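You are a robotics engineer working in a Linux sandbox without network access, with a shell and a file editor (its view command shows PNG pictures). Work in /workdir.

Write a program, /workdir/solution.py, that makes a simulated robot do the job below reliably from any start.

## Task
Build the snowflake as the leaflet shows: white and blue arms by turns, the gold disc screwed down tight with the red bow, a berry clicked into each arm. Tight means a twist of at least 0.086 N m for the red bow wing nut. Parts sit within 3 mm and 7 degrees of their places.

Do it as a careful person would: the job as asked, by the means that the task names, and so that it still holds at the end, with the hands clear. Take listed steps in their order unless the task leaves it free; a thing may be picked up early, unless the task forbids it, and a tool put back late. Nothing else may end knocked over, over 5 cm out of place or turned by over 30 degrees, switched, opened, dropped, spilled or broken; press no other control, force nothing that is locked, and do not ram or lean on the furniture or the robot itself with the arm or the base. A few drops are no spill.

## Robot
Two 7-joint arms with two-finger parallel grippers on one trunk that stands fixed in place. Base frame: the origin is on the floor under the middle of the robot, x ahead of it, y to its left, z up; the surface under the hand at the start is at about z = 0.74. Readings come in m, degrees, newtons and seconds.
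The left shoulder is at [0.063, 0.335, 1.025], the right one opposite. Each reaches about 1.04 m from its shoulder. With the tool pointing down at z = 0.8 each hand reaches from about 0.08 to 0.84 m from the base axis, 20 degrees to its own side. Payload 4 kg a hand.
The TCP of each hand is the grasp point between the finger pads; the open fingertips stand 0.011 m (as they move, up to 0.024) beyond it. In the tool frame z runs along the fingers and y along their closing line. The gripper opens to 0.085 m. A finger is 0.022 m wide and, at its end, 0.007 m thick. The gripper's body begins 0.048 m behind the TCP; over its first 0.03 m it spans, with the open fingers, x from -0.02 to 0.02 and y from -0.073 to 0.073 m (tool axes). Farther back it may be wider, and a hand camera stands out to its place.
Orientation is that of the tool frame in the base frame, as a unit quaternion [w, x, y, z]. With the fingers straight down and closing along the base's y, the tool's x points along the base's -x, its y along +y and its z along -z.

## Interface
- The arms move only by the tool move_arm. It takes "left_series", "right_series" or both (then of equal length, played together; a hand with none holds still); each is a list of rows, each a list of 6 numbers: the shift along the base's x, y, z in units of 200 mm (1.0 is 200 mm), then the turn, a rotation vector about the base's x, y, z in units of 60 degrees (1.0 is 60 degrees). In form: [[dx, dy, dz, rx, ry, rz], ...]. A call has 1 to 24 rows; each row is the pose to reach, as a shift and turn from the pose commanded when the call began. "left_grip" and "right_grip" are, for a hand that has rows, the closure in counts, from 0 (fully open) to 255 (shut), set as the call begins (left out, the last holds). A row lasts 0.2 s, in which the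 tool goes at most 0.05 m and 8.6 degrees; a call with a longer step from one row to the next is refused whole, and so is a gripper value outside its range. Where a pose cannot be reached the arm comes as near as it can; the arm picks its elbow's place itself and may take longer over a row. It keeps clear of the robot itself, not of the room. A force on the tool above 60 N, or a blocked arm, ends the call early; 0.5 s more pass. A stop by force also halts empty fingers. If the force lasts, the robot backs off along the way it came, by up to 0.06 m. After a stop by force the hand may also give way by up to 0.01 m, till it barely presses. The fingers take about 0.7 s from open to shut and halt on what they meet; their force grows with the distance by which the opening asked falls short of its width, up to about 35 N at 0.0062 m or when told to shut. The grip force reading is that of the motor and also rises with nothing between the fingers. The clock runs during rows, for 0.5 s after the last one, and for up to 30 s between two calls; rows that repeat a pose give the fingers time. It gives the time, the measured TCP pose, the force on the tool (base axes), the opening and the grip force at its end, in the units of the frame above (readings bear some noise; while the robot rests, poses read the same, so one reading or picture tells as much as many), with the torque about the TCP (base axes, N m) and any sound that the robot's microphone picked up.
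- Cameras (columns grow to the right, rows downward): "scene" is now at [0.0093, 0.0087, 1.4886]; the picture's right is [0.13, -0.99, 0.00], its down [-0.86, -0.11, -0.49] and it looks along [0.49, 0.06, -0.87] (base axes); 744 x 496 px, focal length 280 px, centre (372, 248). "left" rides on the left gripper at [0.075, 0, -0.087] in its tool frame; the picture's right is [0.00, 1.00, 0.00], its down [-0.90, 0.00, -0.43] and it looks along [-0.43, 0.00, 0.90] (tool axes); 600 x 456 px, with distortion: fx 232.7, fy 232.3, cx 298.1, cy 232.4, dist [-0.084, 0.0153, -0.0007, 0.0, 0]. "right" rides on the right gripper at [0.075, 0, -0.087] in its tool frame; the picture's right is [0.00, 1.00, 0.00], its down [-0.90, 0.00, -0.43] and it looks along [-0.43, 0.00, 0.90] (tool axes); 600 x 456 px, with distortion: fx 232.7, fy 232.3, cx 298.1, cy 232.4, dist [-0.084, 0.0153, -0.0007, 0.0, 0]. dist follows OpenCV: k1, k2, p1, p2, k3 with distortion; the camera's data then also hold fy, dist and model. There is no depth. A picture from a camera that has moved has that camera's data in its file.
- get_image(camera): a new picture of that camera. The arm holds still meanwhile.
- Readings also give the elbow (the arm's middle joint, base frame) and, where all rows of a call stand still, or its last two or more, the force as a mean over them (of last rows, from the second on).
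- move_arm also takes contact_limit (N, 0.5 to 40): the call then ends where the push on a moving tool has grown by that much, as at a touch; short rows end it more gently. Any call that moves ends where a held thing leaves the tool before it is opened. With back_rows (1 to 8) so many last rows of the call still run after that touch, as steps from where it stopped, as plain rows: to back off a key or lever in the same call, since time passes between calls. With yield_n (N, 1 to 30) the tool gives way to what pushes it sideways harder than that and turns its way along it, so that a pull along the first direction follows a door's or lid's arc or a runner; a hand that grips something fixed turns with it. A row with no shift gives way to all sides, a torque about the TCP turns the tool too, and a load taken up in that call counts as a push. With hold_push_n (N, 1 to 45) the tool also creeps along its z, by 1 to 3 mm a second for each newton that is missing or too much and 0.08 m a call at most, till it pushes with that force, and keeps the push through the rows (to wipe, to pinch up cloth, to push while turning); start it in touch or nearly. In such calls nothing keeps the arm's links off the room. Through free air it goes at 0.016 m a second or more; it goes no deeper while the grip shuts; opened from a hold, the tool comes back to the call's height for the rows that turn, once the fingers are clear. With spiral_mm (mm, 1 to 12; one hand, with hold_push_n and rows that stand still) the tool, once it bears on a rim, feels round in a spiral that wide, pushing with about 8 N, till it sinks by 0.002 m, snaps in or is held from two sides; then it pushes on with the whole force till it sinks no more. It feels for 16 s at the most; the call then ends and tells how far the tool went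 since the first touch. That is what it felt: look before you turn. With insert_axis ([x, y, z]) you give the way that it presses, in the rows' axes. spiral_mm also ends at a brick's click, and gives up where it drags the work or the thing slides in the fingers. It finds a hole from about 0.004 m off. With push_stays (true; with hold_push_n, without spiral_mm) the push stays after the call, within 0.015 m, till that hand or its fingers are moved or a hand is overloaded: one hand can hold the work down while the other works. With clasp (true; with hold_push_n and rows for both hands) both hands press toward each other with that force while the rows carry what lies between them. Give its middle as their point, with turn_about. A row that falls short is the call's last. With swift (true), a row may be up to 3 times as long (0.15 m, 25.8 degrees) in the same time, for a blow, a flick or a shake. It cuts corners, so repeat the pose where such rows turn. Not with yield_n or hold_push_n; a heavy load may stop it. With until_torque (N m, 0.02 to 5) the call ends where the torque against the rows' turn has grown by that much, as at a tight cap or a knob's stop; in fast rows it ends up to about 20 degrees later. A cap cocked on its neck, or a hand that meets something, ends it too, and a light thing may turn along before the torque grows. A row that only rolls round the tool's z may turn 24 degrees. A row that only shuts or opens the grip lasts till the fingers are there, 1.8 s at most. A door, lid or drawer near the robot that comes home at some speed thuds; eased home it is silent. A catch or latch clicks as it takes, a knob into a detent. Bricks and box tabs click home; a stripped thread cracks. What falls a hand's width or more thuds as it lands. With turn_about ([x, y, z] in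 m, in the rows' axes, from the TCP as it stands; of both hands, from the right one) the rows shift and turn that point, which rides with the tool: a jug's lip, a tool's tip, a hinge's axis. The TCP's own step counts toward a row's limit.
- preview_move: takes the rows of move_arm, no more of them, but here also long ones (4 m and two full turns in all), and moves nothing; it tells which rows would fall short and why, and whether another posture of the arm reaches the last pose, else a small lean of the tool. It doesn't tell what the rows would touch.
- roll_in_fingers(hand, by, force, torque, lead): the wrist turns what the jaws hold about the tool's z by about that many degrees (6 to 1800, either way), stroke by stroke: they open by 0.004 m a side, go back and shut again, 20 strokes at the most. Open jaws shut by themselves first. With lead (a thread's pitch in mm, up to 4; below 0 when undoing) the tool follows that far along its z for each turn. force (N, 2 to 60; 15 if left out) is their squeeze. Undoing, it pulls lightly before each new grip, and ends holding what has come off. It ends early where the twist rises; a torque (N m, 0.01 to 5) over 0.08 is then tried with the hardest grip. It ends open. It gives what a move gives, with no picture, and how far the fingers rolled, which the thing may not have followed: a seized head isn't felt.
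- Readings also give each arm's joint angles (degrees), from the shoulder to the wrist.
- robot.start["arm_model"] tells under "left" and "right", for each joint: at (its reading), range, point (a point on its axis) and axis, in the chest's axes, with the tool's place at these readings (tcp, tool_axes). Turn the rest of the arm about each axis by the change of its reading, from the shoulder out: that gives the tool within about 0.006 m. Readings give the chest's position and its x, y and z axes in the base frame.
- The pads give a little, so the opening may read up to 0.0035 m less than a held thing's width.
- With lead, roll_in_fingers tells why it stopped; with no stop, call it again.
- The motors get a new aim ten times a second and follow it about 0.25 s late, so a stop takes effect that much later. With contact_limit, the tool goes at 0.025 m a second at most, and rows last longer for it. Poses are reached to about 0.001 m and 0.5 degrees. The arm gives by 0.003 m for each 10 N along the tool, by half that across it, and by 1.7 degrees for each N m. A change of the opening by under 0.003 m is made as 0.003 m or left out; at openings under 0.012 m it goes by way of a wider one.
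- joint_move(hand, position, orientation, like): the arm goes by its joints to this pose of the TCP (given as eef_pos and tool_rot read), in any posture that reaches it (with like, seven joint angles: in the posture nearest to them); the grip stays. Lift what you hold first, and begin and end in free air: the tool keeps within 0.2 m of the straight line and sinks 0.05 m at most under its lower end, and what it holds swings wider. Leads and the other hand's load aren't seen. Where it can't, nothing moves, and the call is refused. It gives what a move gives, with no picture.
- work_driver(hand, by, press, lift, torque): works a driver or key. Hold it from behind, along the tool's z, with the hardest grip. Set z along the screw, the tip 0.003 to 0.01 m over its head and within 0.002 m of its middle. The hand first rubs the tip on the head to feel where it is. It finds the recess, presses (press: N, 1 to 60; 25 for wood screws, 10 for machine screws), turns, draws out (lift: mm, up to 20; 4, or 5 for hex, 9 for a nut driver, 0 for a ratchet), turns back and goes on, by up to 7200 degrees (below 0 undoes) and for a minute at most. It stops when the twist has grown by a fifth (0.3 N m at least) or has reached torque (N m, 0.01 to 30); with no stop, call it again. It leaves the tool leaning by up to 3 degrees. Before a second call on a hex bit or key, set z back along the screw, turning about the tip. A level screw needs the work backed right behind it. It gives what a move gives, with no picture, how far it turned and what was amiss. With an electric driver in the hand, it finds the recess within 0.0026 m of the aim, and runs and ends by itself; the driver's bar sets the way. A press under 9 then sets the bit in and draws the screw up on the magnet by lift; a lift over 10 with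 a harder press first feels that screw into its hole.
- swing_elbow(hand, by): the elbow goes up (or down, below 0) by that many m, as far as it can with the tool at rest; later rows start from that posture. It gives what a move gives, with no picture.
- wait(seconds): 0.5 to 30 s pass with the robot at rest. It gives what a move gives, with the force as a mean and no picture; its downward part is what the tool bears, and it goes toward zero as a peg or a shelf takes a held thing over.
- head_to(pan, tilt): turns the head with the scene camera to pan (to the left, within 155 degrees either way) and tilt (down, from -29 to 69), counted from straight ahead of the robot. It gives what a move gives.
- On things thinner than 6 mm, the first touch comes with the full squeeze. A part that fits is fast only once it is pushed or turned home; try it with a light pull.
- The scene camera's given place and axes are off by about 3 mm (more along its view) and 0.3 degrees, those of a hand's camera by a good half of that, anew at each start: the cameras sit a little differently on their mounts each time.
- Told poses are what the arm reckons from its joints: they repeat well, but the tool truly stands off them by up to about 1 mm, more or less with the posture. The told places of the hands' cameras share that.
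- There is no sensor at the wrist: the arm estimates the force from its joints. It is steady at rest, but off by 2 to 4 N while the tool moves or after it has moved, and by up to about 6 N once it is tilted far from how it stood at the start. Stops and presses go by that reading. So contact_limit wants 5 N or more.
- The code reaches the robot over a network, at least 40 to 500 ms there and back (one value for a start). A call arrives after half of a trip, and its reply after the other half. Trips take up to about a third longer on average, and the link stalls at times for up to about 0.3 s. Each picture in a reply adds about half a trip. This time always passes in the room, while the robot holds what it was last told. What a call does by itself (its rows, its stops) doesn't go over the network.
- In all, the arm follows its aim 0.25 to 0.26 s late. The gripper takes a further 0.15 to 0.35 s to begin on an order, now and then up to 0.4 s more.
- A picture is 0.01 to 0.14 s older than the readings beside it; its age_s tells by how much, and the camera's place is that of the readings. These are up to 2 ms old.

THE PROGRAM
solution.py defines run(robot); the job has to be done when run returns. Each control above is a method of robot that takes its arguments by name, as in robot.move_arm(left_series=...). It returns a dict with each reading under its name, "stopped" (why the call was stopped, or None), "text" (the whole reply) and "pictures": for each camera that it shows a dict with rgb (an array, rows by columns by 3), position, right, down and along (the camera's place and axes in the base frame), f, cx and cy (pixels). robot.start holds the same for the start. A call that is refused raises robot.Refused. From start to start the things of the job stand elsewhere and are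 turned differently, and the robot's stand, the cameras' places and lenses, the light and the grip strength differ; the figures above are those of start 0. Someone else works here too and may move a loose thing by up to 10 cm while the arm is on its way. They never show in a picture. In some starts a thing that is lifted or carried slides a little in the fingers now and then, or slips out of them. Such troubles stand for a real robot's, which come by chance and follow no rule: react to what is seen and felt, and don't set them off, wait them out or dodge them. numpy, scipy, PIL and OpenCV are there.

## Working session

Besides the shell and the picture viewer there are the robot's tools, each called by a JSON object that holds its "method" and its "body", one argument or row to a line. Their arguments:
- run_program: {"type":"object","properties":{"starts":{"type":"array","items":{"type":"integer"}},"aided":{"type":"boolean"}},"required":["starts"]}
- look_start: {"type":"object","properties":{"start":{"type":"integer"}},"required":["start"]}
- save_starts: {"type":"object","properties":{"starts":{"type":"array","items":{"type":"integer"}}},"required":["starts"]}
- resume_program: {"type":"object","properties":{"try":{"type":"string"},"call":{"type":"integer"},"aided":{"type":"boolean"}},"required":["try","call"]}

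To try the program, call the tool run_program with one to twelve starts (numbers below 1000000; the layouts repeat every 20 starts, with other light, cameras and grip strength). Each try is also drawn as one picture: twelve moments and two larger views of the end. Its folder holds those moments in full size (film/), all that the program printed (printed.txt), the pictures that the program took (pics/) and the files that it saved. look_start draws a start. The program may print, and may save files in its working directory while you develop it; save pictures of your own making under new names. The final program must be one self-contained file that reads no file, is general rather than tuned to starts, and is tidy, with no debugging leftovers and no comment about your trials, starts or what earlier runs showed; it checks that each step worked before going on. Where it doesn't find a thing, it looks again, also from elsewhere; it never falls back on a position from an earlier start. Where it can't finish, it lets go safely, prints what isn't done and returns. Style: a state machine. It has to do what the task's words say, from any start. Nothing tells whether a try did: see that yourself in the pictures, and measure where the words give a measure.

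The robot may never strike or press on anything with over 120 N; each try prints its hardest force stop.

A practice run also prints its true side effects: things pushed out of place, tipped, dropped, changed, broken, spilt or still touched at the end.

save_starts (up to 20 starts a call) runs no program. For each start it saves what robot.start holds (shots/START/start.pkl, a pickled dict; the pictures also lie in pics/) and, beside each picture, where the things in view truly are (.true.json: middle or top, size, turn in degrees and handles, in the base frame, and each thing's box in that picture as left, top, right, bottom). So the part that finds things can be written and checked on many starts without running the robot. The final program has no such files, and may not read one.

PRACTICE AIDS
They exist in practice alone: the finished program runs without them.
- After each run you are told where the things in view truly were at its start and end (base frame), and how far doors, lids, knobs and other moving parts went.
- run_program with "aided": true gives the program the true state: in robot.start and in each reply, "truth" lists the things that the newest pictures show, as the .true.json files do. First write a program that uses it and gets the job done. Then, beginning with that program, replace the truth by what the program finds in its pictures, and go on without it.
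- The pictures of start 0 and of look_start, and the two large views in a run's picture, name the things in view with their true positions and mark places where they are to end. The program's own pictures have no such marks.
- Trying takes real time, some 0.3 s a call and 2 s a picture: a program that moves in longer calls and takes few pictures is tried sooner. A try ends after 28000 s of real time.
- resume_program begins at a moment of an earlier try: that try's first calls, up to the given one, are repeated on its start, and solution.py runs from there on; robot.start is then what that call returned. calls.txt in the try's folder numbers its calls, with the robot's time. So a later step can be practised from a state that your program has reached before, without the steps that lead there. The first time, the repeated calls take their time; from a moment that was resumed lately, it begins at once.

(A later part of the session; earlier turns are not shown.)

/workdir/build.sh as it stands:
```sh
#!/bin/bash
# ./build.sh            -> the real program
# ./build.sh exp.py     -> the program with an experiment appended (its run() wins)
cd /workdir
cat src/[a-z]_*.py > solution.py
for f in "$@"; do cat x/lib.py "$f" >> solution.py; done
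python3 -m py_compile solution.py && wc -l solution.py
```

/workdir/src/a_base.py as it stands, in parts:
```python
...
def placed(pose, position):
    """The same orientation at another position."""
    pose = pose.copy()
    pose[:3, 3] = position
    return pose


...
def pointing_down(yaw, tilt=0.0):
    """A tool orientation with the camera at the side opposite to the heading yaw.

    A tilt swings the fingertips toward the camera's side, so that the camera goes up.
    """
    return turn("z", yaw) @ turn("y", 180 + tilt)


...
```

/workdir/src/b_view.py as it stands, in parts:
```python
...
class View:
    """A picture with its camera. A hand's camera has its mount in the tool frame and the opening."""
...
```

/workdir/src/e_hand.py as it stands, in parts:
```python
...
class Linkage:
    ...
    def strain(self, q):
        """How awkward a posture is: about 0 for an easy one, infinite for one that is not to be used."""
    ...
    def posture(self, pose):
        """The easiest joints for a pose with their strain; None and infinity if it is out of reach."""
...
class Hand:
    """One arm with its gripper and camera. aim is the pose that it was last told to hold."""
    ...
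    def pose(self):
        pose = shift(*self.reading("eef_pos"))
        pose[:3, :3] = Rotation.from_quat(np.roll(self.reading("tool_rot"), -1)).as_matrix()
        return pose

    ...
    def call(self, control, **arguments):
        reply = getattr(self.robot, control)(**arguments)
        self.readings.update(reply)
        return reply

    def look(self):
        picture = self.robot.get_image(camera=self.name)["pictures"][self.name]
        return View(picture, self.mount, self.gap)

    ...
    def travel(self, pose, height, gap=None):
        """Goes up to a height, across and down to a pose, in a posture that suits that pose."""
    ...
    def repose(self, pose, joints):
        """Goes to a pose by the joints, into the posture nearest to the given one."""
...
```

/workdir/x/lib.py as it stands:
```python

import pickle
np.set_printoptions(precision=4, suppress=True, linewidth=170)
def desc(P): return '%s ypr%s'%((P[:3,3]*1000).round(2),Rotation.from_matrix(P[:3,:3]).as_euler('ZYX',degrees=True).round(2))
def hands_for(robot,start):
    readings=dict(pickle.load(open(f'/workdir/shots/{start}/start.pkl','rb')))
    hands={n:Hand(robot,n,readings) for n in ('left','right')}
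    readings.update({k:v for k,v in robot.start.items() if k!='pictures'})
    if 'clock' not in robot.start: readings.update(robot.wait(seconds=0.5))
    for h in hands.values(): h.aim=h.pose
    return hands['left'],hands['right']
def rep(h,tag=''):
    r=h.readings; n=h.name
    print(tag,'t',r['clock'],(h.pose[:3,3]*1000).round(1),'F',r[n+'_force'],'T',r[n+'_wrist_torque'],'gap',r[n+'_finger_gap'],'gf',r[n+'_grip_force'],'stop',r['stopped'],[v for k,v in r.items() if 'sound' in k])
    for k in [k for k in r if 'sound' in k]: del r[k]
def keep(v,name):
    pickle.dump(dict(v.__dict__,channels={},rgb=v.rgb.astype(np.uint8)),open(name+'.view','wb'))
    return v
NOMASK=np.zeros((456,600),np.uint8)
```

View /workdir/v/a.png

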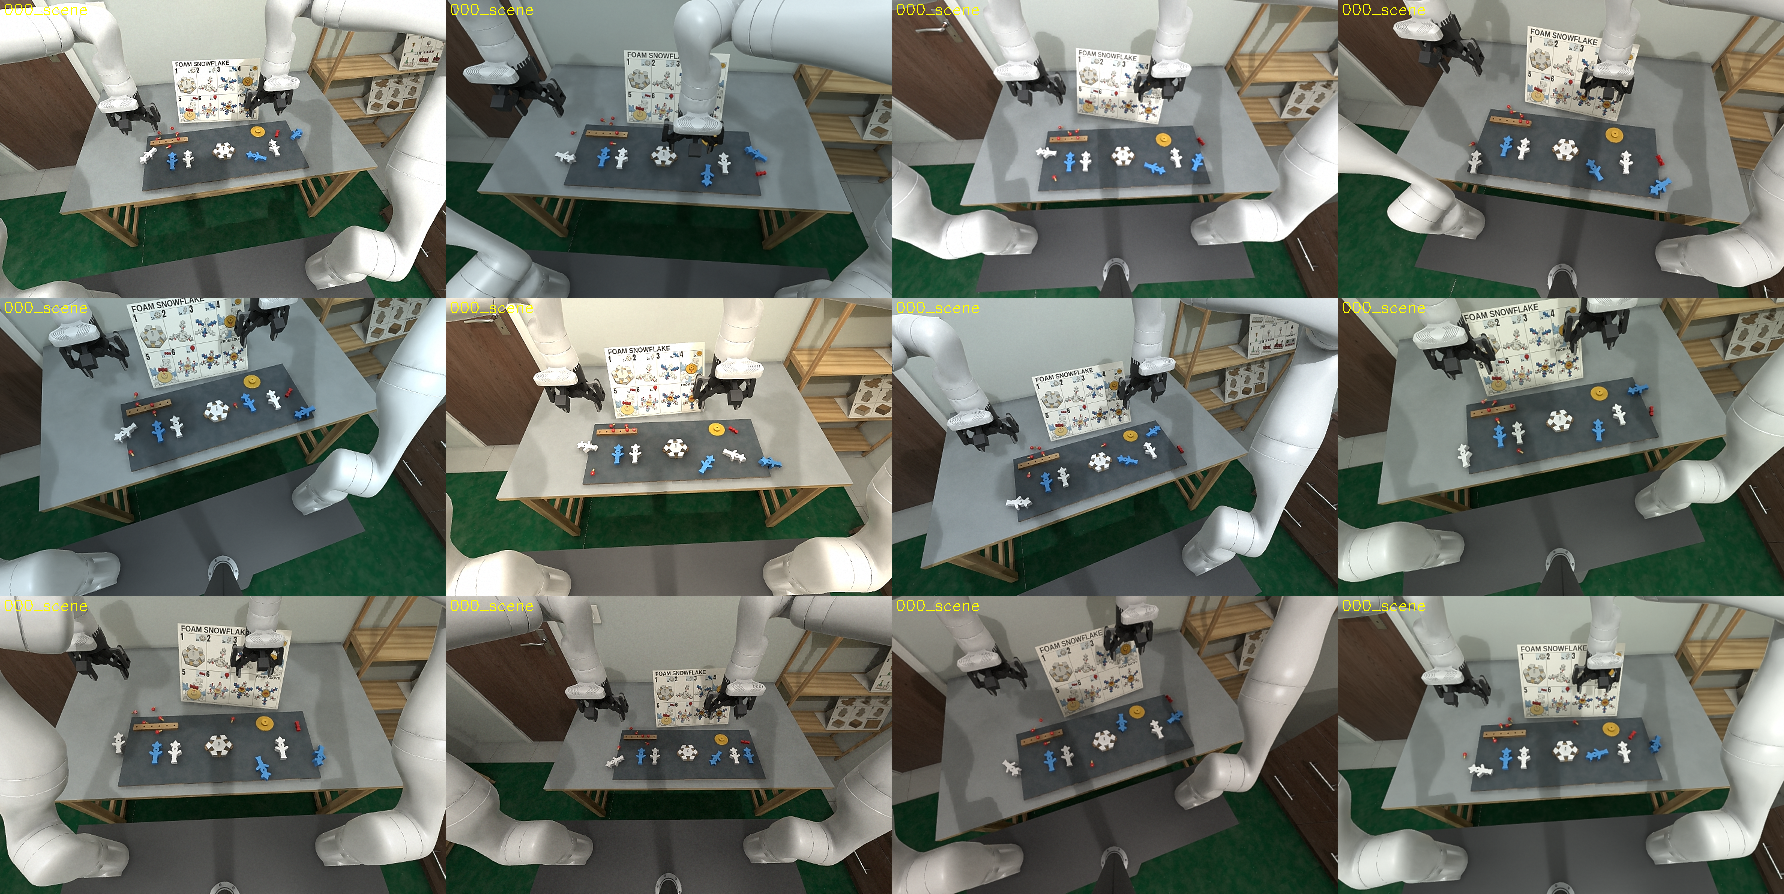

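```bash
cd /workdir && cat > x/e16.py <<'EOF'
def run(robot):
    readings=dict(robot.start)
    hands=[Hand(robot,n,readings) for n in ('left','right')]
    def park(h):
        P=placed(pointing_down(180),[.36,.42*h.side,1.0]); h.travel(P,1.0,gap=0.085)
        q,c=h.linkage.posture(P)
        if h.linkage.strain(h.joints)>c+0.5: print('repose',np.degrees(h.joints).round(),h.repose(P,q))
        print(h.name,readings['clock'],np.degrees(h.joints).round())
    for h in sorted(hands,key=lambda h:-h.pose[1,3]*h.side): park(h)
    hands[0].call('head_to',pan=0,tilt=52)
    o=robot.get_image(camera='scene'); keep(View(o['pictures']['scene']),'scene')
    hub=[t for t in o['truth'] if t['name']=='snowflake hub'][0]['centre']
    for h in hands:
        for i,(dx,dy) in enumerate([(0.0,.33),(-.09,.12)]):
            h.travel(placed(pointing_down(180,10),[hub[0]+dx,hub[1]+dy*h.side,1.02]),1.0); keep(h.look(),f'{h.name}_s{i}')
        for i,yaw in enumerate((180,90,270)):
            h.travel(placed(pointing_down(yaw),[hub[0],hub[1],.83]),.83,gap=0.085); keep(h.look(),f'{h.name}_c{i}')
        print(np.degrees(h.joints).round())
        park(h)
EOF
./build.sh x/e16.py
```

```text
746 solution.py
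```

{"method": "run_program", "body": {
  "starts": [0,1,2,3,4,5,6,7,8,9],
  "aided": true
}}

```text
start 0: the program crashed; ended at 16 s after 6 calls; force stops 0; side effects: none; picture: runs/019_start0/film.png
truly, at the start (base frame, m): white snowflake arm middle [0.359, 0.386, 0.749], turned 97.0 degrees; blue snowflake arm middle [0.36, 0.235, 0.758], turned -90.0 degrees; white snowflake arm middle [0.36, 0.165, 0.758], turned -90.0 degrees; blue snowflake arm middle [0.346, -0.116, 0.758], turned -147.0 degrees; white snowflake arm middle [0.359, -0.235, 0.758], turned -90.0 degrees; blue snowflake arm middle [0.318, -0.333, 0.758], turned -173.0 degrees; gold cover disc middle [0.48, -0.19, 0.756], turned -90.0 degrees; red berry peg middle [0.464, 0.376, 0.746], turned 86.0 degrees; red berry peg middle [0.502, 0.276, 0.757], turned 70.0 degrees; red berry peg middle [0.58, 0.321, 0.746], turned -148.0 degrees; red berry peg middle [0.476, -0.054, 0.757], turned -78.0 degrees; red berry peg middle [0.416, -0.079, 0.757], turned 156.0 degrees; red berry peg middle [0.478, 0.175, 0.765], turned -90.0 degrees; red bow wing nut middle [0.501, -0.264, 0.756], turned 73.0 degrees; snowflake hub middle [0.378, 0.0, 0.769], turned -90.0 degrees; snowflake work board middle [0.388, 0.0, 0.751], turned -90.0 degrees
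truly, at the end (base frame, m): white snowflake arm middle [0.359, 0.386, 0.749], turned 97.0 degrees; blue snowflake arm middle [0.36, 0.235, 0.758], turned -90.0 degrees; white snowflake arm middle [0.36, 0.165, 0.758], turned -90.0 degrees; blue snowflake arm middle [0.346, -0.116, 0.758], turned -147.0 degrees; white snowflake arm middle [0.359, -0.235, 0.758], turned -90.0 degrees; blue snowflake arm middle [0.318, -0.333, 0.758], turned -173.0 degrees; gold cover disc middle [0.48, -0.19, 0.756], turned -90.0 degrees; red berry peg middle [0.464, 0.376, 0.746], turned 86.0 degrees; red berry peg middle [0.502, 0.276, 0.757], turned 70.0 degrees; red berry peg middle [0.58, 0.321, 0.746], turned -148.0 degrees; red berry peg middle [0.476, -0.054, 0.757], turned -78.0 degrees; red berry peg middle [0.416, -0.079, 0.757], turned 156.0 degrees; red berry peg middle [0.478, 0.175, 0.765], turned -90.0 degrees; red bow wing nut middle [0.501, -0.264, 0.756], turned 73.0 degrees
left 7.0 [ 11.   4.  30. 112.  -2.  64.  20.]
right 13.9 [  7.   4.  26. 112.  -2.  64.  20.]
Traceback (most recent call last):
  File "solution.py", line 739, in run
    hub=[t for t in o['truth'] if t['name']=='snowflake hub'][0]['centre']
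        ~~~~~~~~~~~~~~~~~~~~~~~~~~~~~~~~~~~~~~~~~~~~~~~~~~~~~^^^
IndexError: list index out of range

start 1: the program crashed; ended at 15 s after 6 calls; force stops 0; side effects: none; picture: runs/019_start1/film.png
truly, at the start (base frame, m): white snowflake arm middle [0.606, 0.245, 0.758], turned 49.0 degrees; blue snowflake arm middle [0.559, 0.135, 0.758], turned -90.0 degrees; white snowflake arm middle [0.559, 0.065, 0.758], turned -90.0 degrees; blue snowflake arm middle [0.522, -0.236, 0.758], turned -26.0 degrees; white snowflake arm middle [0.56, -0.335, 0.758], turned -90.0 degrees; blue snowflake arm middle [0.627, -0.472, 0.756], turned -142.0 degrees; gold cover disc middle [0.68, -0.29, 0.756], turned -90.0 degrees; red berry peg middle [0.645, 0.153, 0.757], turned 110.0 degrees; red berry peg middle [0.705, 0.204, 0.757], turned -63.0 degrees; red berry peg middle [0.751, 0.2, 0.746], turned -92.0 degrees; red berry peg middle [0.779, 0.141, 0.746], turned -4.0 degrees; red berry peg middle [0.678, 0.105, 0.765], turned -90.0 degrees; red berry peg middle [0.72, 0.113, 0.757], turned 162.0 degrees; red bow wing nut middle [0.646, -0.379, 0.756], turned 149.0 degrees; snowflake hub middle [0.578, -0.1, 0.769], turned -90.0 degrees; snowflake work board middle [0.588, -0.1, 0.751], turned -90.0 degrees
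truly, at the end (base frame, m): white snowflake arm middle [0.606, 0.245, 0.758], turned 49.0 degrees; blue snowflake arm middle [0.559, 0.135, 0.758], turned -90.0 degrees; white snowflake arm middle [0.559, 0.065, 0.758], turned -90.0 degrees; blue snowflake arm middle [0.522, -0.236, 0.758], turned -26.0 degrees; white snowflake arm middle [0.56, -0.335, 0.758], turned -90.0 degrees; blue snowflake arm middle [0.627, -0.472, 0.756], turned -142.0 degrees; gold cover disc middle [0.68, -0.29, 0.756], turned -90.0 degrees; red berry peg middle [0.645, 0.153, 0.757], turned 110.0 degrees; red berry peg middle [0.705, 0.204, 0.757], turned -63.0 degrees; red berry peg middle [0.751, 0.2, 0.746], turned -92.0 degrees; red berry peg middle [0.779, 0.141, 0.746], turned -4.0 degrees; red berry peg middle [0.678, 0.105, 0.765], turned -90.0 degrees; red berry peg middle [0.72, 0.113, 0.757], turned 162.0 degrees; red bow wing nut middle [0.646, -0.379, 0.756], turned 149.0 degrees
right 6.5 [-39.   5. -24. 111.   2.  65.  15.]
left 13.1 [-19.   4.  -2. 112.   0.  64.  17.]
Traceback (most recent call last):
  File "solution.py", line 739, in run
    hub=[t for t in o['truth'] if t['name']=='snowflake hub'][0]['centre']
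        ~~~~~~~~~~~~~~~~~~~~~~~~~~~~~~~~~~~~~~~~~~~~~~~~~~~~~^^^
IndexError: list index out of range

start 2: the program crashed; ended at 16 s after 6 calls; force stops 0; side effects: none; picture: runs/019_start2/film.png
truly, at the start (base frame, m): white snowflake arm middle [0.502, 0.436, 0.754], turned 161.0 degrees; blue snowflake arm middle [0.509, 0.285, 0.758], turned -90.0 degrees; white snowflake arm middle [0.509, 0.215, 0.758], turned -90.0 degrees; blue snowflake arm middle [0.448, -0.117, 0.758], turned 84.0 degrees; white snowflake arm middle [0.51, -0.185, 0.758], turned -90.0 degrees; blue snowflake arm middle [0.563, -0.315, 0.757], turned -24.0 degrees; gold cover disc middle [0.63, -0.14, 0.756], turned -90.0 degrees; red berry peg middle [0.638, 0.451, 0.746], turned -133.0 degrees; red berry peg middle [0.717, 0.339, 0.746], turned -147.0 degrees; red berry peg middle [0.693, 0.298, 0.751], turned -10.0 degrees; red berry peg middle [0.58, 0.265, 0.757], turned -96.0 degrees; red berry peg middle [0.628, 0.255, 0.765], turned -90.0 degrees; red berry peg middle [0.737, 0.302, 0.746], turned -6.0 degrees; red bow wing nut middle [0.477, -0.324, 0.752], turned -68.0 degrees; snowflake hub middle [0.528, 0.05, 0.769], turned -90.0 degrees; snowflake work board middle [0.538, 0.05, 0.751], turned -90.0 degrees
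truly, at the end (base frame, m): white snowflake arm middle [0.502, 0.436, 0.754], turned 161.0 degrees; blue snowflake arm middle [0.509, 0.285, 0.758], turned -90.0 degrees; white snowflake arm middle [0.509, 0.215, 0.758], turned -90.0 degrees; blue snowflake arm middle [0.448, -0.117, 0.758], turned 84.0 degrees; white snowflake arm middle [0.51, -0.185, 0.758], turned -90.0 degrees; blue snowflake arm middle [0.563, -0.315, 0.757], turned -24.0 degrees; gold cover disc middle [0.63, -0.14, 0.756], turned -90.0 degrees; red berry peg middle [0.638, 0.451, 0.746], turned -133.0 degrees; red berry peg middle [0.717, 0.339, 0.746], turned -147.0 degrees; red berry peg middle [0.693, 0.298, 0.751], turned -10.0 degrees; red berry peg middle [0.58, 0.265, 0.757], turned -96.0 degrees; red berry peg middle [0.628, 0.255, 0.765], turned -90.0 degrees; red berry peg middle [0.737, 0.302, 0.746], turned -6.0 degrees; red bow wing nut middle [0.477, -0.324, 0.752], turned -68.0 degrees
left 8.2 [-14.   4.   3. 112.  -0.  64.  18.]
right 14.7 [  8.   4.  28. 112.  -2.  65.  20.]
Traceback (most recent call last):
  File "solution.py", line 739, in run
    hub=[t for t in o['truth'] if t['name']=='snowflake hub'][0]['centre']
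        ~~~~~~~~~~~~~~~~~~~~~~~~~~~~~~~~~~~~~~~~~~~~~~~~~~~~~^^^
IndexError: list index out of range

start 3: the program ran to its end; ended at 64 s after 31 calls; force stops 0; side effects: none; picture: runs/019_start3/film.png
truly, at the start (base frame, m): white snowflake arm middle [0.41, 0.297, 0.758], turned -10.0 degrees; blue snowflake arm middle [0.359, 0.185, 0.758], turned -90.0 degrees; white snowflake arm middle [0.359, 0.115, 0.758], turned -90.0 degrees; blue snowflake arm middle [0.311, -0.183, 0.758], turned 155.0 degrees; white snowflake arm middle [0.36, -0.285, 0.758], turned -90.0 degrees; blue snowflake arm middle [0.333, -0.372, 0.758], turned -123.0 degrees; gold cover disc middle [0.46, -0.249, 0.756], turned -173.0 degrees; red berry peg middle [0.288, 0.244, 0.757], turned -150.0 degrees; red berry peg middle [0.478, 0.245, 0.765], turned -90.0 degrees; red berry peg middle [0.559, 0.248, 0.746], turned -33.0 degrees; red berry peg middle [0.513, 0.199, 0.757], turned 38.0 degrees; red berry peg middle [0.478, 0.155, 0.765], turned -90.0 degrees; red berry peg middle [0.527, 0.162, 0.757], turned -37.0 degrees; red bow wing nut middle [0.442, -0.423, 0.752], turned -150.0 degrees; snowflake hub middle [0.378, -0.05, 0.769], turned -90.0 degrees; snowflake work board middle [0.388, -0.05, 0.751], turned -90.0 degrees
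truly, at the end (base frame, m): white snowflake arm middle [0.41, 0.297, 0.758], turned -10.0 degrees; blue snowflake arm middle [0.359, 0.185, 0.758], turned -90.0 degrees; white snowflake arm middle [0.359, 0.115, 0.758], turned -90.0 degrees; blue snowflake arm middle [0.311, -0.183, 0.758], turned 155.0 degrees; white snowflake arm middle [0.36, -0.285, 0.758], turned -90.0 degrees; blue snowflake arm middle [0.333, -0.372, 0.758], turned -123.0 degrees; gold cover disc middle [0.46, -0.249, 0.756], turned -173.0 degrees; red berry peg middle [0.288, 0.244, 0.757], turned -150.0 degrees; red berry peg middle [0.559, 0.248, 0.746], turned -33.0 degrees; red berry peg middle [0.513, 0.199, 0.757], turned 38.0 degrees; red berry peg middle [0.527, 0.162, 0.757], turned -37.0 degrees; red bow wing nut middle [0.442, -0.423, 0.752], turned -150.0 degrees; snowflake hub middle [0.378, -0.05, 0.769], turned -90.0 degrees
left 6.3 [-24.   4.  -7. 111.   0.  64.  17.]
right 12.5 [-22.   4.  -5. 111.   0.  65.  17.]
[  42.   40.  -13.   94.   11.   48. -150.]
repose [-78.  15. -72. 110.  15.  66.  -0.] True
left 38.6 [-21.   4.  -4. 111.   1.  65.  16.]
[ 40.  32.  -2. 108.   2.  40.  46.]
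right 63.7 [  7.   4.  26. 112.  -2.  65.  20.]

start 4: the program ran to its end; ended at 64 s after 31 calls; force stops 0; side effects: none; picture: runs/019_start4/film.png
truly, at the start (base frame, m): white snowflake arm middle [0.396, 0.333, 0.753], turned 119.0 degrees; blue snowflake arm middle [0.359, 0.185, 0.758], turned -90.0 degrees; white snowflake arm middle [0.359, 0.115, 0.758], turned -90.0 degrees; blue snowflake arm middle [0.304, -0.162, 0.758], turned -10.0 degrees; white snowflake arm middle [0.36, -0.285, 0.758], turned -90.0 degrees; blue snowflake arm middle [0.425, -0.387, 0.758], turned -3.0 degrees; gold cover disc middle [0.48, -0.24, 0.756], turned -90.0 degrees; red berry peg middle [0.277, 0.181, 0.757], turned 151.0 degrees; red berry peg middle [0.478, 0.245, 0.765], turned -90.0 degrees; red berry peg middle [0.552, 0.244, 0.747], turned -172.0 degrees; red berry peg middle [0.478, 0.185, 0.765], turned -90.0 degrees; red berry peg middle [0.434, 0.2, 0.757], turned 65.0 degrees; red berry peg middle [0.478, 0.125, 0.765], turned -90.0 degrees; red bow wing nut middle [0.318, -0.407, 0.756], turned -75.0 degrees; snowflake leaflet middle [0.663, -0.013, 0.873], turned -93.0 degrees; snowflake hub middle [0.378, -0.05, 0.769], turned -90.0 degrees
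truly, at the end (base frame, m): white snowflake arm middle [0.396, 0.333, 0.753], turned 119.0 degrees; blue snowflake arm middle [0.359, 0.185, 0.758], turned -90.0 degrees; white snowflake arm middle [0.359, 0.115, 0.758], turned -90.0 degrees; blue snowflake arm middle [0.304, -0.162, 0.758], turned -10.0 degrees; white snowflake arm middle [0.36, -0.285, 0.758], turned -90.0 degrees; blue snowflake arm middle [0.425, -0.387, 0.758], turned -3.0 degrees; gold cover disc middle [0.48, -0.24, 0.756], turned -90.0 degrees; red berry peg middle [0.277, 0.181, 0.757], turned 151.0 degrees; red berry peg middle [0.478, 0.245, 0.765], turned -90.0 degrees; red berry peg middle [0.552, 0.244, 0.747], turned -172.0 degrees; red berry peg middle [0.478, 0.185, 0.765], turned -90.0 degrees; red berry peg middle [0.434, 0.2, 0.757], turned 65.0 degrees; red berry peg middle [0.478, 0.125, 0.765], turned -90.0 degrees; red bow wing nut middle [0.318, -0.407, 0.756], turned -75.0 degrees; snowflake hub middle [0.378, -0.05, 0.769], turned -90.0 degrees
left 6.2 [-12.   4.   5. 112.  -0.  65.  17.]
right 12.5 [-30.   4. -14. 111.   1.  65.  16.]
[  48.   39.   -3.   94.    2.   48. -142.]
repose [-79.  15. -74. 110.  16.  67.  -1.] True
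left 38.4 [-19.   4.  -3. 111.   0.  65.  17.]
[ 40.  32.  -2. 108.   2.  40.  47.]
right 63.7 [  8.   4.  26. 112.  -2.  65.  20.]

start 5: the program ran to its end; ended at 60 s after 31 calls; force stops 0; side effects: none; picture: runs/019_start5/film.png
truly, at the start (base frame, m): white snowflake arm middle [0.276, 0.385, 0.758], turned -80.0 degrees; blue snowflake arm middle [0.359, 0.285, 0.758], turned -90.0 degrees; white snowflake arm middle [0.359, 0.215, 0.758], turned -90.0 degrees; blue snowflake arm middle [0.31, -0.068, 0.758], turned -54.0 degrees; white snowflake arm middle [0.36, -0.185, 0.758], turned -90.0 degrees; blue snowflake arm middle [0.279, -0.306, 0.758], turned 39.0 degrees; gold cover disc middle [0.48, -0.14, 0.756], turned -90.0 degrees; red berry peg middle [0.353, 0.431, 0.748], turned 43.0 degrees; red berry peg middle [0.53, 0.304, 0.757], turned -75.0 degrees; red berry peg middle [0.56, 0.329, 0.746], turned -162.0 degrees; red berry peg middle [0.515, 0.262, 0.757], turned 43.0 degrees; red berry peg middle [0.478, 0.255, 0.765], turned -90.0 degrees; red berry peg middle [0.478, 0.225, 0.765], turned -90.0 degrees; red bow wing nut middle [0.389, -0.318, 0.753], turned -150.0 degrees; snowflake hub middle [0.378, 0.05, 0.769], turned -90.0 degrees; snowflake work board middle [0.388, 0.05, 0.751], turned -90.0 degrees
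truly, at the end (base frame, m): white snowflake arm middle [0.276, 0.385, 0.758], turned -80.0 degrees; blue snowflake arm middle [0.359, 0.285, 0.758], turned -90.0 degrees; white snowflake arm middle [0.359, 0.215, 0.758], turned -90.0 degrees; blue snowflake arm middle [0.31, -0.068, 0.758], turned -54.0 degrees; white snowflake arm middle [0.36, -0.185, 0.758], turned -90.0 degrees; blue snowflake arm middle [0.279, -0.306, 0.758], turned 39.0 degrees; gold cover disc middle [0.48, -0.14, 0.756], turned -90.0 degrees; red berry peg middle [0.353, 0.431, 0.748], turned 43.0 degrees; red berry peg middle [0.53, 0.304, 0.757], turned -75.0 degrees; red berry peg middle [0.56, 0.329, 0.746], turned -162.0 degrees; red berry peg middle [0.515, 0.262, 0.757], turned 43.0 degrees; red berry peg middle [0.478, 0.255, 0.765], turned -90.0 degrees; red berry peg middle [0.478, 0.225, 0.765], turned -90.0 degrees; red bow wing nut middle [0.389, -0.318, 0.753], turned -150.0 degrees; snowflake hub middle [0.378, 0.05, 0.769], turned -90.0 degrees; snowflake work board middle [0.388, 0.05, 0.751], turned -90.0 degrees
left 8.1 [-14.   4.   4. 112.  -0.  65.  17.]
right 14.5 [ -0.   4.  18. 112.  -1.  64.  18.]
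[  37.   32.   -6.  108.    5.   40. -136.]
repose [-72.  10. -62. 110.  10.  65.   6.] True
left 39.6 [-20.   4.  -3. 112.   0.  64.  16.]
[ 26.  46. -40.  93.  35.  54.  11.]
right 60.1 [-33.   4. -17. 111.   1.  64.  16.]

start 6: the program ran to its end; ended at 78 s after 32 calls; force stops 0; side effects: none; picture: runs/019_start6/film.png
truly, at the start (base frame, m): white snowflake arm middle [0.492, 0.204, 0.758], turned 27.0 degrees; blue snowflake arm middle [0.46, 0.085, 0.758], turned -90.0 degrees; white snowflake arm middle [0.459, 0.015, 0.758], turned -90.0 degrees; blue snowflake arm middle [0.477, -0.283, 0.758], turned -84.0 degrees; white snowflake arm middle [0.459, -0.385, 0.758], turned -90.0 degrees; blue snowflake arm middle [0.364, -0.472, 0.758], turned 8.0 degrees; gold cover disc middle [0.58, -0.34, 0.756], turned -90.0 degrees; red berry peg middle [0.403, 0.195, 0.757], turned -158.0 degrees; red berry peg middle [0.666, 0.144, 0.746], turned 104.0 degrees; red berry peg middle [0.606, 0.138, 0.757], turned -139.0 degrees; red berry peg middle [0.578, 0.085, 0.765], turned -90.0 degrees; red berry peg middle [0.544, 0.085, 0.757], turned -176.0 degrees; red berry peg middle [0.481, -0.23, 0.757], turned -171.0 degrees; red bow wing nut middle [0.474, -0.46, 0.756], turned 129.0 degrees; snowflake hub middle [0.478, -0.15, 0.769], turned -90.0 degrees; snowflake work board middle [0.488, -0.15, 0.751], turned -90.0 degrees
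truly, at the end (base frame, m): white snowflake arm middle [0.492, 0.204, 0.758], turned 27.0 degrees; blue snowflake arm middle [0.46, 0.085, 0.758], turned -90.0 degrees; white snowflake arm middle [0.459, 0.015, 0.758], turned -90.0 degrees; blue snowflake arm middle [0.477, -0.283, 0.758], turned -84.0 degrees; white snowflake arm middle [0.459, -0.385, 0.758], turned -90.0 degrees; blue snowflake arm middle [0.364, -0.472, 0.758], turned 8.0 degrees; gold cover disc middle [0.58, -0.34, 0.756], turned -90.0 degrees; red berry peg middle [0.403, 0.195, 0.757], turned -158.0 degrees; red berry peg middle [0.666, 0.144, 0.746], turned 104.0 degrees; red berry peg middle [0.606, 0.138, 0.757], turned -139.0 degrees; red berry peg middle [0.578, 0.085, 0.765], turned -90.0 degrees; red berry peg middle [0.544, 0.085, 0.757], turned -176.0 degrees; red berry peg middle [0.481, -0.23, 0.757], turned -171.0 degrees; red bow wing nut middle [0.474, -0.46, 0.756], turned 129.0 degrees; snowflake hub middle [0.478, -0.15, 0.769], turned -90.0 degrees; snowflake work board middle [0.488, -0.15, 0.751], turned -90.0 degrees
right 6.9 [-42.   5. -27. 111.   2.  64.  14.]
left 14.1 [-18.   4.  -1. 111.   0.  65.  17.]
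[  50.   56.    2.   58.   -2.   67. -138.]
repose [-55.   7. -41. 110.   5.  65.  12.] True
left 47.4 [-23.   4.  -7. 111.   1.  65.  16.]
[ -9.  48. -54. 101.  46.  56.  26.]
repose [-60.   8. -48. 110.   6.  65.   9.] True
right 77.2 [-23.   4.  -7. 111.   1.  65.  16.]

start 7: the program crashed; ended at 14 s after 6 calls; force stops 0; side effects: none; picture: runs/019_start7/film.png
truly, at the start (base frame, m): white snowflake arm middle [0.53, 0.338, 0.754], turned -170.0 degrees; blue snowflake arm middle [0.493, 0.197, 0.758], turned 115.0 degrees; white snowflake arm middle [0.459, 0.115, 0.758], turned -90.0 degrees; blue snowflake arm middle [0.475, -0.184, 0.758], turned 105.0 degrees; white snowflake arm middle [0.46, -0.285, 0.758], turned -90.0 degrees; blue snowflake arm middle [0.51, -0.388, 0.758], turned 8.0 degrees; gold cover disc middle [0.58, -0.24, 0.756], turned -90.0 degrees; red berry peg middle [0.389, 0.149, 0.757], turned 171.0 degrees; red berry peg middle [0.649, 0.252, 0.746], turned 152.0 degrees; red berry peg middle [0.619, 0.223, 0.757], turned 151.0 degrees; red berry peg middle [0.669, 0.182, 0.746], turned -60.0 degrees; red berry peg middle [0.62, 0.175, 0.757], turned -89.0 degrees; red berry peg middle [0.578, 0.125, 0.765], turned -90.0 degrees; red bow wing nut middle [0.395, -0.362, 0.756], turned -5.0 degrees; snowflake hub middle [0.478, -0.05, 0.769], turned -90.0 degrees; snowflake work board middle [0.488, -0.05, 0.751], turned -90.0 degrees
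truly, at the end (base frame, m): white snowflake arm middle [0.53, 0.338, 0.754], turned -170.0 degrees; blue snowflake arm middle [0.493, 0.197, 0.758], turned 115.0 degrees; white snowflake arm middle [0.459, 0.115, 0.758], turned -90.0 degrees; blue snowflake arm middle [0.475, -0.184, 0.758], turned 105.0 degrees; white snowflake arm middle [0.46, -0.285, 0.758], turned -90.0 degrees; blue snowflake arm middle [0.51, -0.388, 0.758], turned 8.0 degrees; gold cover disc middle [0.58, -0.24, 0.756], turned -90.0 degrees; red berry peg middle [0.389, 0.149, 0.757], turned 171.0 degrees; red berry peg middle [0.649, 0.252, 0.746], turned 152.0 degrees; red berry peg middle [0.619, 0.223, 0.757], turned 151.0 degrees; red berry peg middle [0.669, 0.182, 0.746], turned -60.0 degrees; red berry peg middle [0.62, 0.175, 0.757], turned -89.0 degrees; red berry peg middle [0.578, 0.125, 0.765], turned -90.0 degrees; red bow wing nut middle [0.395, -0.362, 0.756], turned -5.0 degrees
right 6.5 [-34.   4. -17. 111.   1.  64.  16.]
left 12.9 [-41.   5. -26. 111.   2.  65.  14.]
Traceback (most recent call last):
  File "solution.py", line 739, in run
    hub=[t for t in o['truth'] if t['name']=='snowflake hub'][0]['centre']
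        ~~~~~~~~~~~~~~~~~~~~~~~~~~~~~~~~~~~~~~~~~~~~~~~~~~~~~^^^
IndexError: list index out of range

start 8: the program crashed; ended at 14 s after 6 calls; force stops 0; side effects: none; picture: runs/019_start8/film.png
truly, at the start (base frame, m): white snowflake arm middle [0.555, 0.319, 0.757], turned -20.0 degrees; blue snowflake arm middle [0.509, 0.185, 0.758], turned -90.0 degrees; white snowflake arm middle [0.509, 0.115, 0.758], turned -90.0 degrees; blue snowflake arm middle [0.446, -0.168, 0.758], turned -127.0 degrees; white snowflake arm middle [0.482, -0.286, 0.758], turned 150.0 degrees; blue snowflake arm middle [0.444, -0.418, 0.756], turned -6.0 degrees; gold cover disc middle [0.63, -0.24, 0.756], turned -90.0 degrees; red berry peg middle [0.433, 0.275, 0.757], turned -3.0 degrees; red berry peg middle [0.668, 0.227, 0.757], turned -53.0 degrees; red berry peg middle [0.628, 0.215, 0.765], turned -90.0 degrees; red berry peg middle [0.658, 0.161, 0.757], turned -161.0 degrees; red berry peg middle [0.628, 0.155, 0.765], turned -90.0 degrees; red berry peg middle [0.628, 0.125, 0.765], turned -90.0 degrees; red bow wing nut middle [0.618, -0.311, 0.756], turned -136.0 degrees; snowflake hub middle [0.528, -0.05, 0.769], turned -90.0 degrees; snowflake work board middle [0.538, -0.05, 0.751], turned -90.0 degrees
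truly, at the end (base frame, m): white snowflake arm middle [0.555, 0.319, 0.757], turned -20.0 degrees; blue snowflake arm middle [0.509, 0.185, 0.758], turned -90.0 degrees; white snowflake arm middle [0.509, 0.115, 0.758], turned -90.0 degrees; blue snowflake arm middle [0.446, -0.168, 0.758], turned -127.0 degrees; white snowflake arm middle [0.482, -0.286, 0.758], turned 150.0 degrees; blue snowflake arm middle [0.444, -0.418, 0.756], turned -6.0 degrees; gold cover disc middle [0.63, -0.24, 0.756], turned -90.0 degrees; red berry peg middle [0.433, 0.275, 0.757], turned -3.0 degrees; red berry peg middle [0.668, 0.227, 0.757], turned -53.0 degrees; red berry peg middle [0.628, 0.215, 0.765], turned -90.0 degrees; red berry peg middle [0.658, 0.161, 0.757], turned -161.0 degrees; red berry peg middle [0.628, 0.155, 0.765], turned -90.0 degrees; red berry peg middle [0.628, 0.125, 0.765], turned -90.0 degrees; red bow wing nut middle [0.618, -0.311, 0.756], turned -136.0 degrees
left 6.4 [-21.   4.  -4. 111.   0.  65.  17.]
right 12.7 [-22.   4.  -5. 111.   0.  64.  16.]
Traceback (most recent call last):
  File "solution.py", line 739, in run
    hub=[t for t in o['truth'] if t['name']=='snowflake hub'][0]['centre']
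        ~~~~~~~~~~~~~~~~~~~~~~~~~~~~~~~~~~~~~~~~~~~~~~~~~~~~~^^^
IndexError: list index out of range

start 9: the program crashed; ended at 15 s after 6 calls; force stops 0; side effects: none; picture: runs/019_start9/film.png
truly, at the start (base frame, m): white snowflake arm middle [0.316, 0.39, 0.753], turned -169.0 degrees; blue snowflake arm middle [0.359, 0.235, 0.758], turned -90.0 degrees; white snowflake arm middle [0.359, 0.165, 0.758], turned -90.0 degrees; blue snowflake arm middle [0.341, -0.15, 0.758], turned 128.0 degrees; white snowflake arm middle [0.36, -0.235, 0.758], turned -90.0 degrees; blue snowflake arm middle [0.448, -0.36, 0.758], turned 68.0 degrees; gold cover disc middle [0.468, -0.191, 0.756], turned 119.0 degrees; red berry peg middle [0.262, 0.116, 0.757], turned 45.0 degrees; red berry peg middle [0.478, 0.295, 0.765], turned -90.0 degrees; red berry peg middle [0.478, 0.265, 0.765], turned -90.0 degrees; red berry peg middle [0.48, -0.054, 0.757], turned -100.0 degrees; red berry peg middle [0.518, 0.243, 0.757], turned 9.0 degrees; red berry peg middle [0.435, 0.241, 0.757], turned 64.0 degrees; red bow wing nut middle [0.278, -0.31, 0.756], turned -66.0 degrees; snowflake hub middle [0.378, 0.0, 0.769], turned -90.0 degrees; snowflake work board middle [0.388, 0.0, 0.751], turned -90.0 degrees
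truly, at the end (base frame, m): white snowflake arm middle [0.316, 0.39, 0.753], turned -169.0 degrees; blue snowflake arm middle [0.359, 0.235, 0.758], turned -90.0 degrees; white snowflake arm middle [0.359, 0.165, 0.758], turned -90.0 degrees; blue snowflake arm middle [0.341, -0.15, 0.758], turned 128.0 degrees; white snowflake arm middle [0.36, -0.235, 0.758], turned -90.0 degrees; blue snowflake arm middle [0.448, -0.36, 0.758], turned 68.0 degrees; gold cover disc middle [0.468, -0.191, 0.756], turned 119.0 degrees; red berry peg middle [0.262, 0.116, 0.757], turned 45.0 degrees; red berry peg middle [0.478, 0.295, 0.765], turned -90.0 degrees; red berry peg middle [0.478, 0.265, 0.765], turned -90.0 degrees; red berry peg middle [0.48, -0.054, 0.757], turned -100.0 degrees; red berry peg middle [0.518, 0.243, 0.757], turned 9.0 degrees; red berry peg middle [0.435, 0.241, 0.757], turned 64.0 degrees; red bow wing nut middle [0.278, -0.31, 0.756], turned -66.0 degrees
left 6.6 [ -3.   4.  15. 112.  -1.  65.  18.]
right 13.2 [ 11.   4.  30. 112.  -2.  65.  20.]
Traceback (most recent call last):
  File "solution.py", line 739, in run
    hub=[t for t in o['truth'] if t['name']=='snowflake hub'][0]['centre']
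        ~~~~~~~~~~~~~~~~~~~~~~~~~~~~~~~~~~~~~~~~~~~~~~~~~~~~~^^^
IndexError: list index out of range
```

```bash
nproc; ls /workdir/runs
```

```text
2
002_start0
003_start0
004_start0
005_start0
006_start0
007_start0
008_start0
009_start0
010_start0
011_start0
012_start0
013_start0
014_start0
015_start0
016_start0
017_start0
018_start0
019_start0
019_start1
019_start2
019_start3
019_start4
019_start5
019_start6
019_start7
019_start8
019_start9
```

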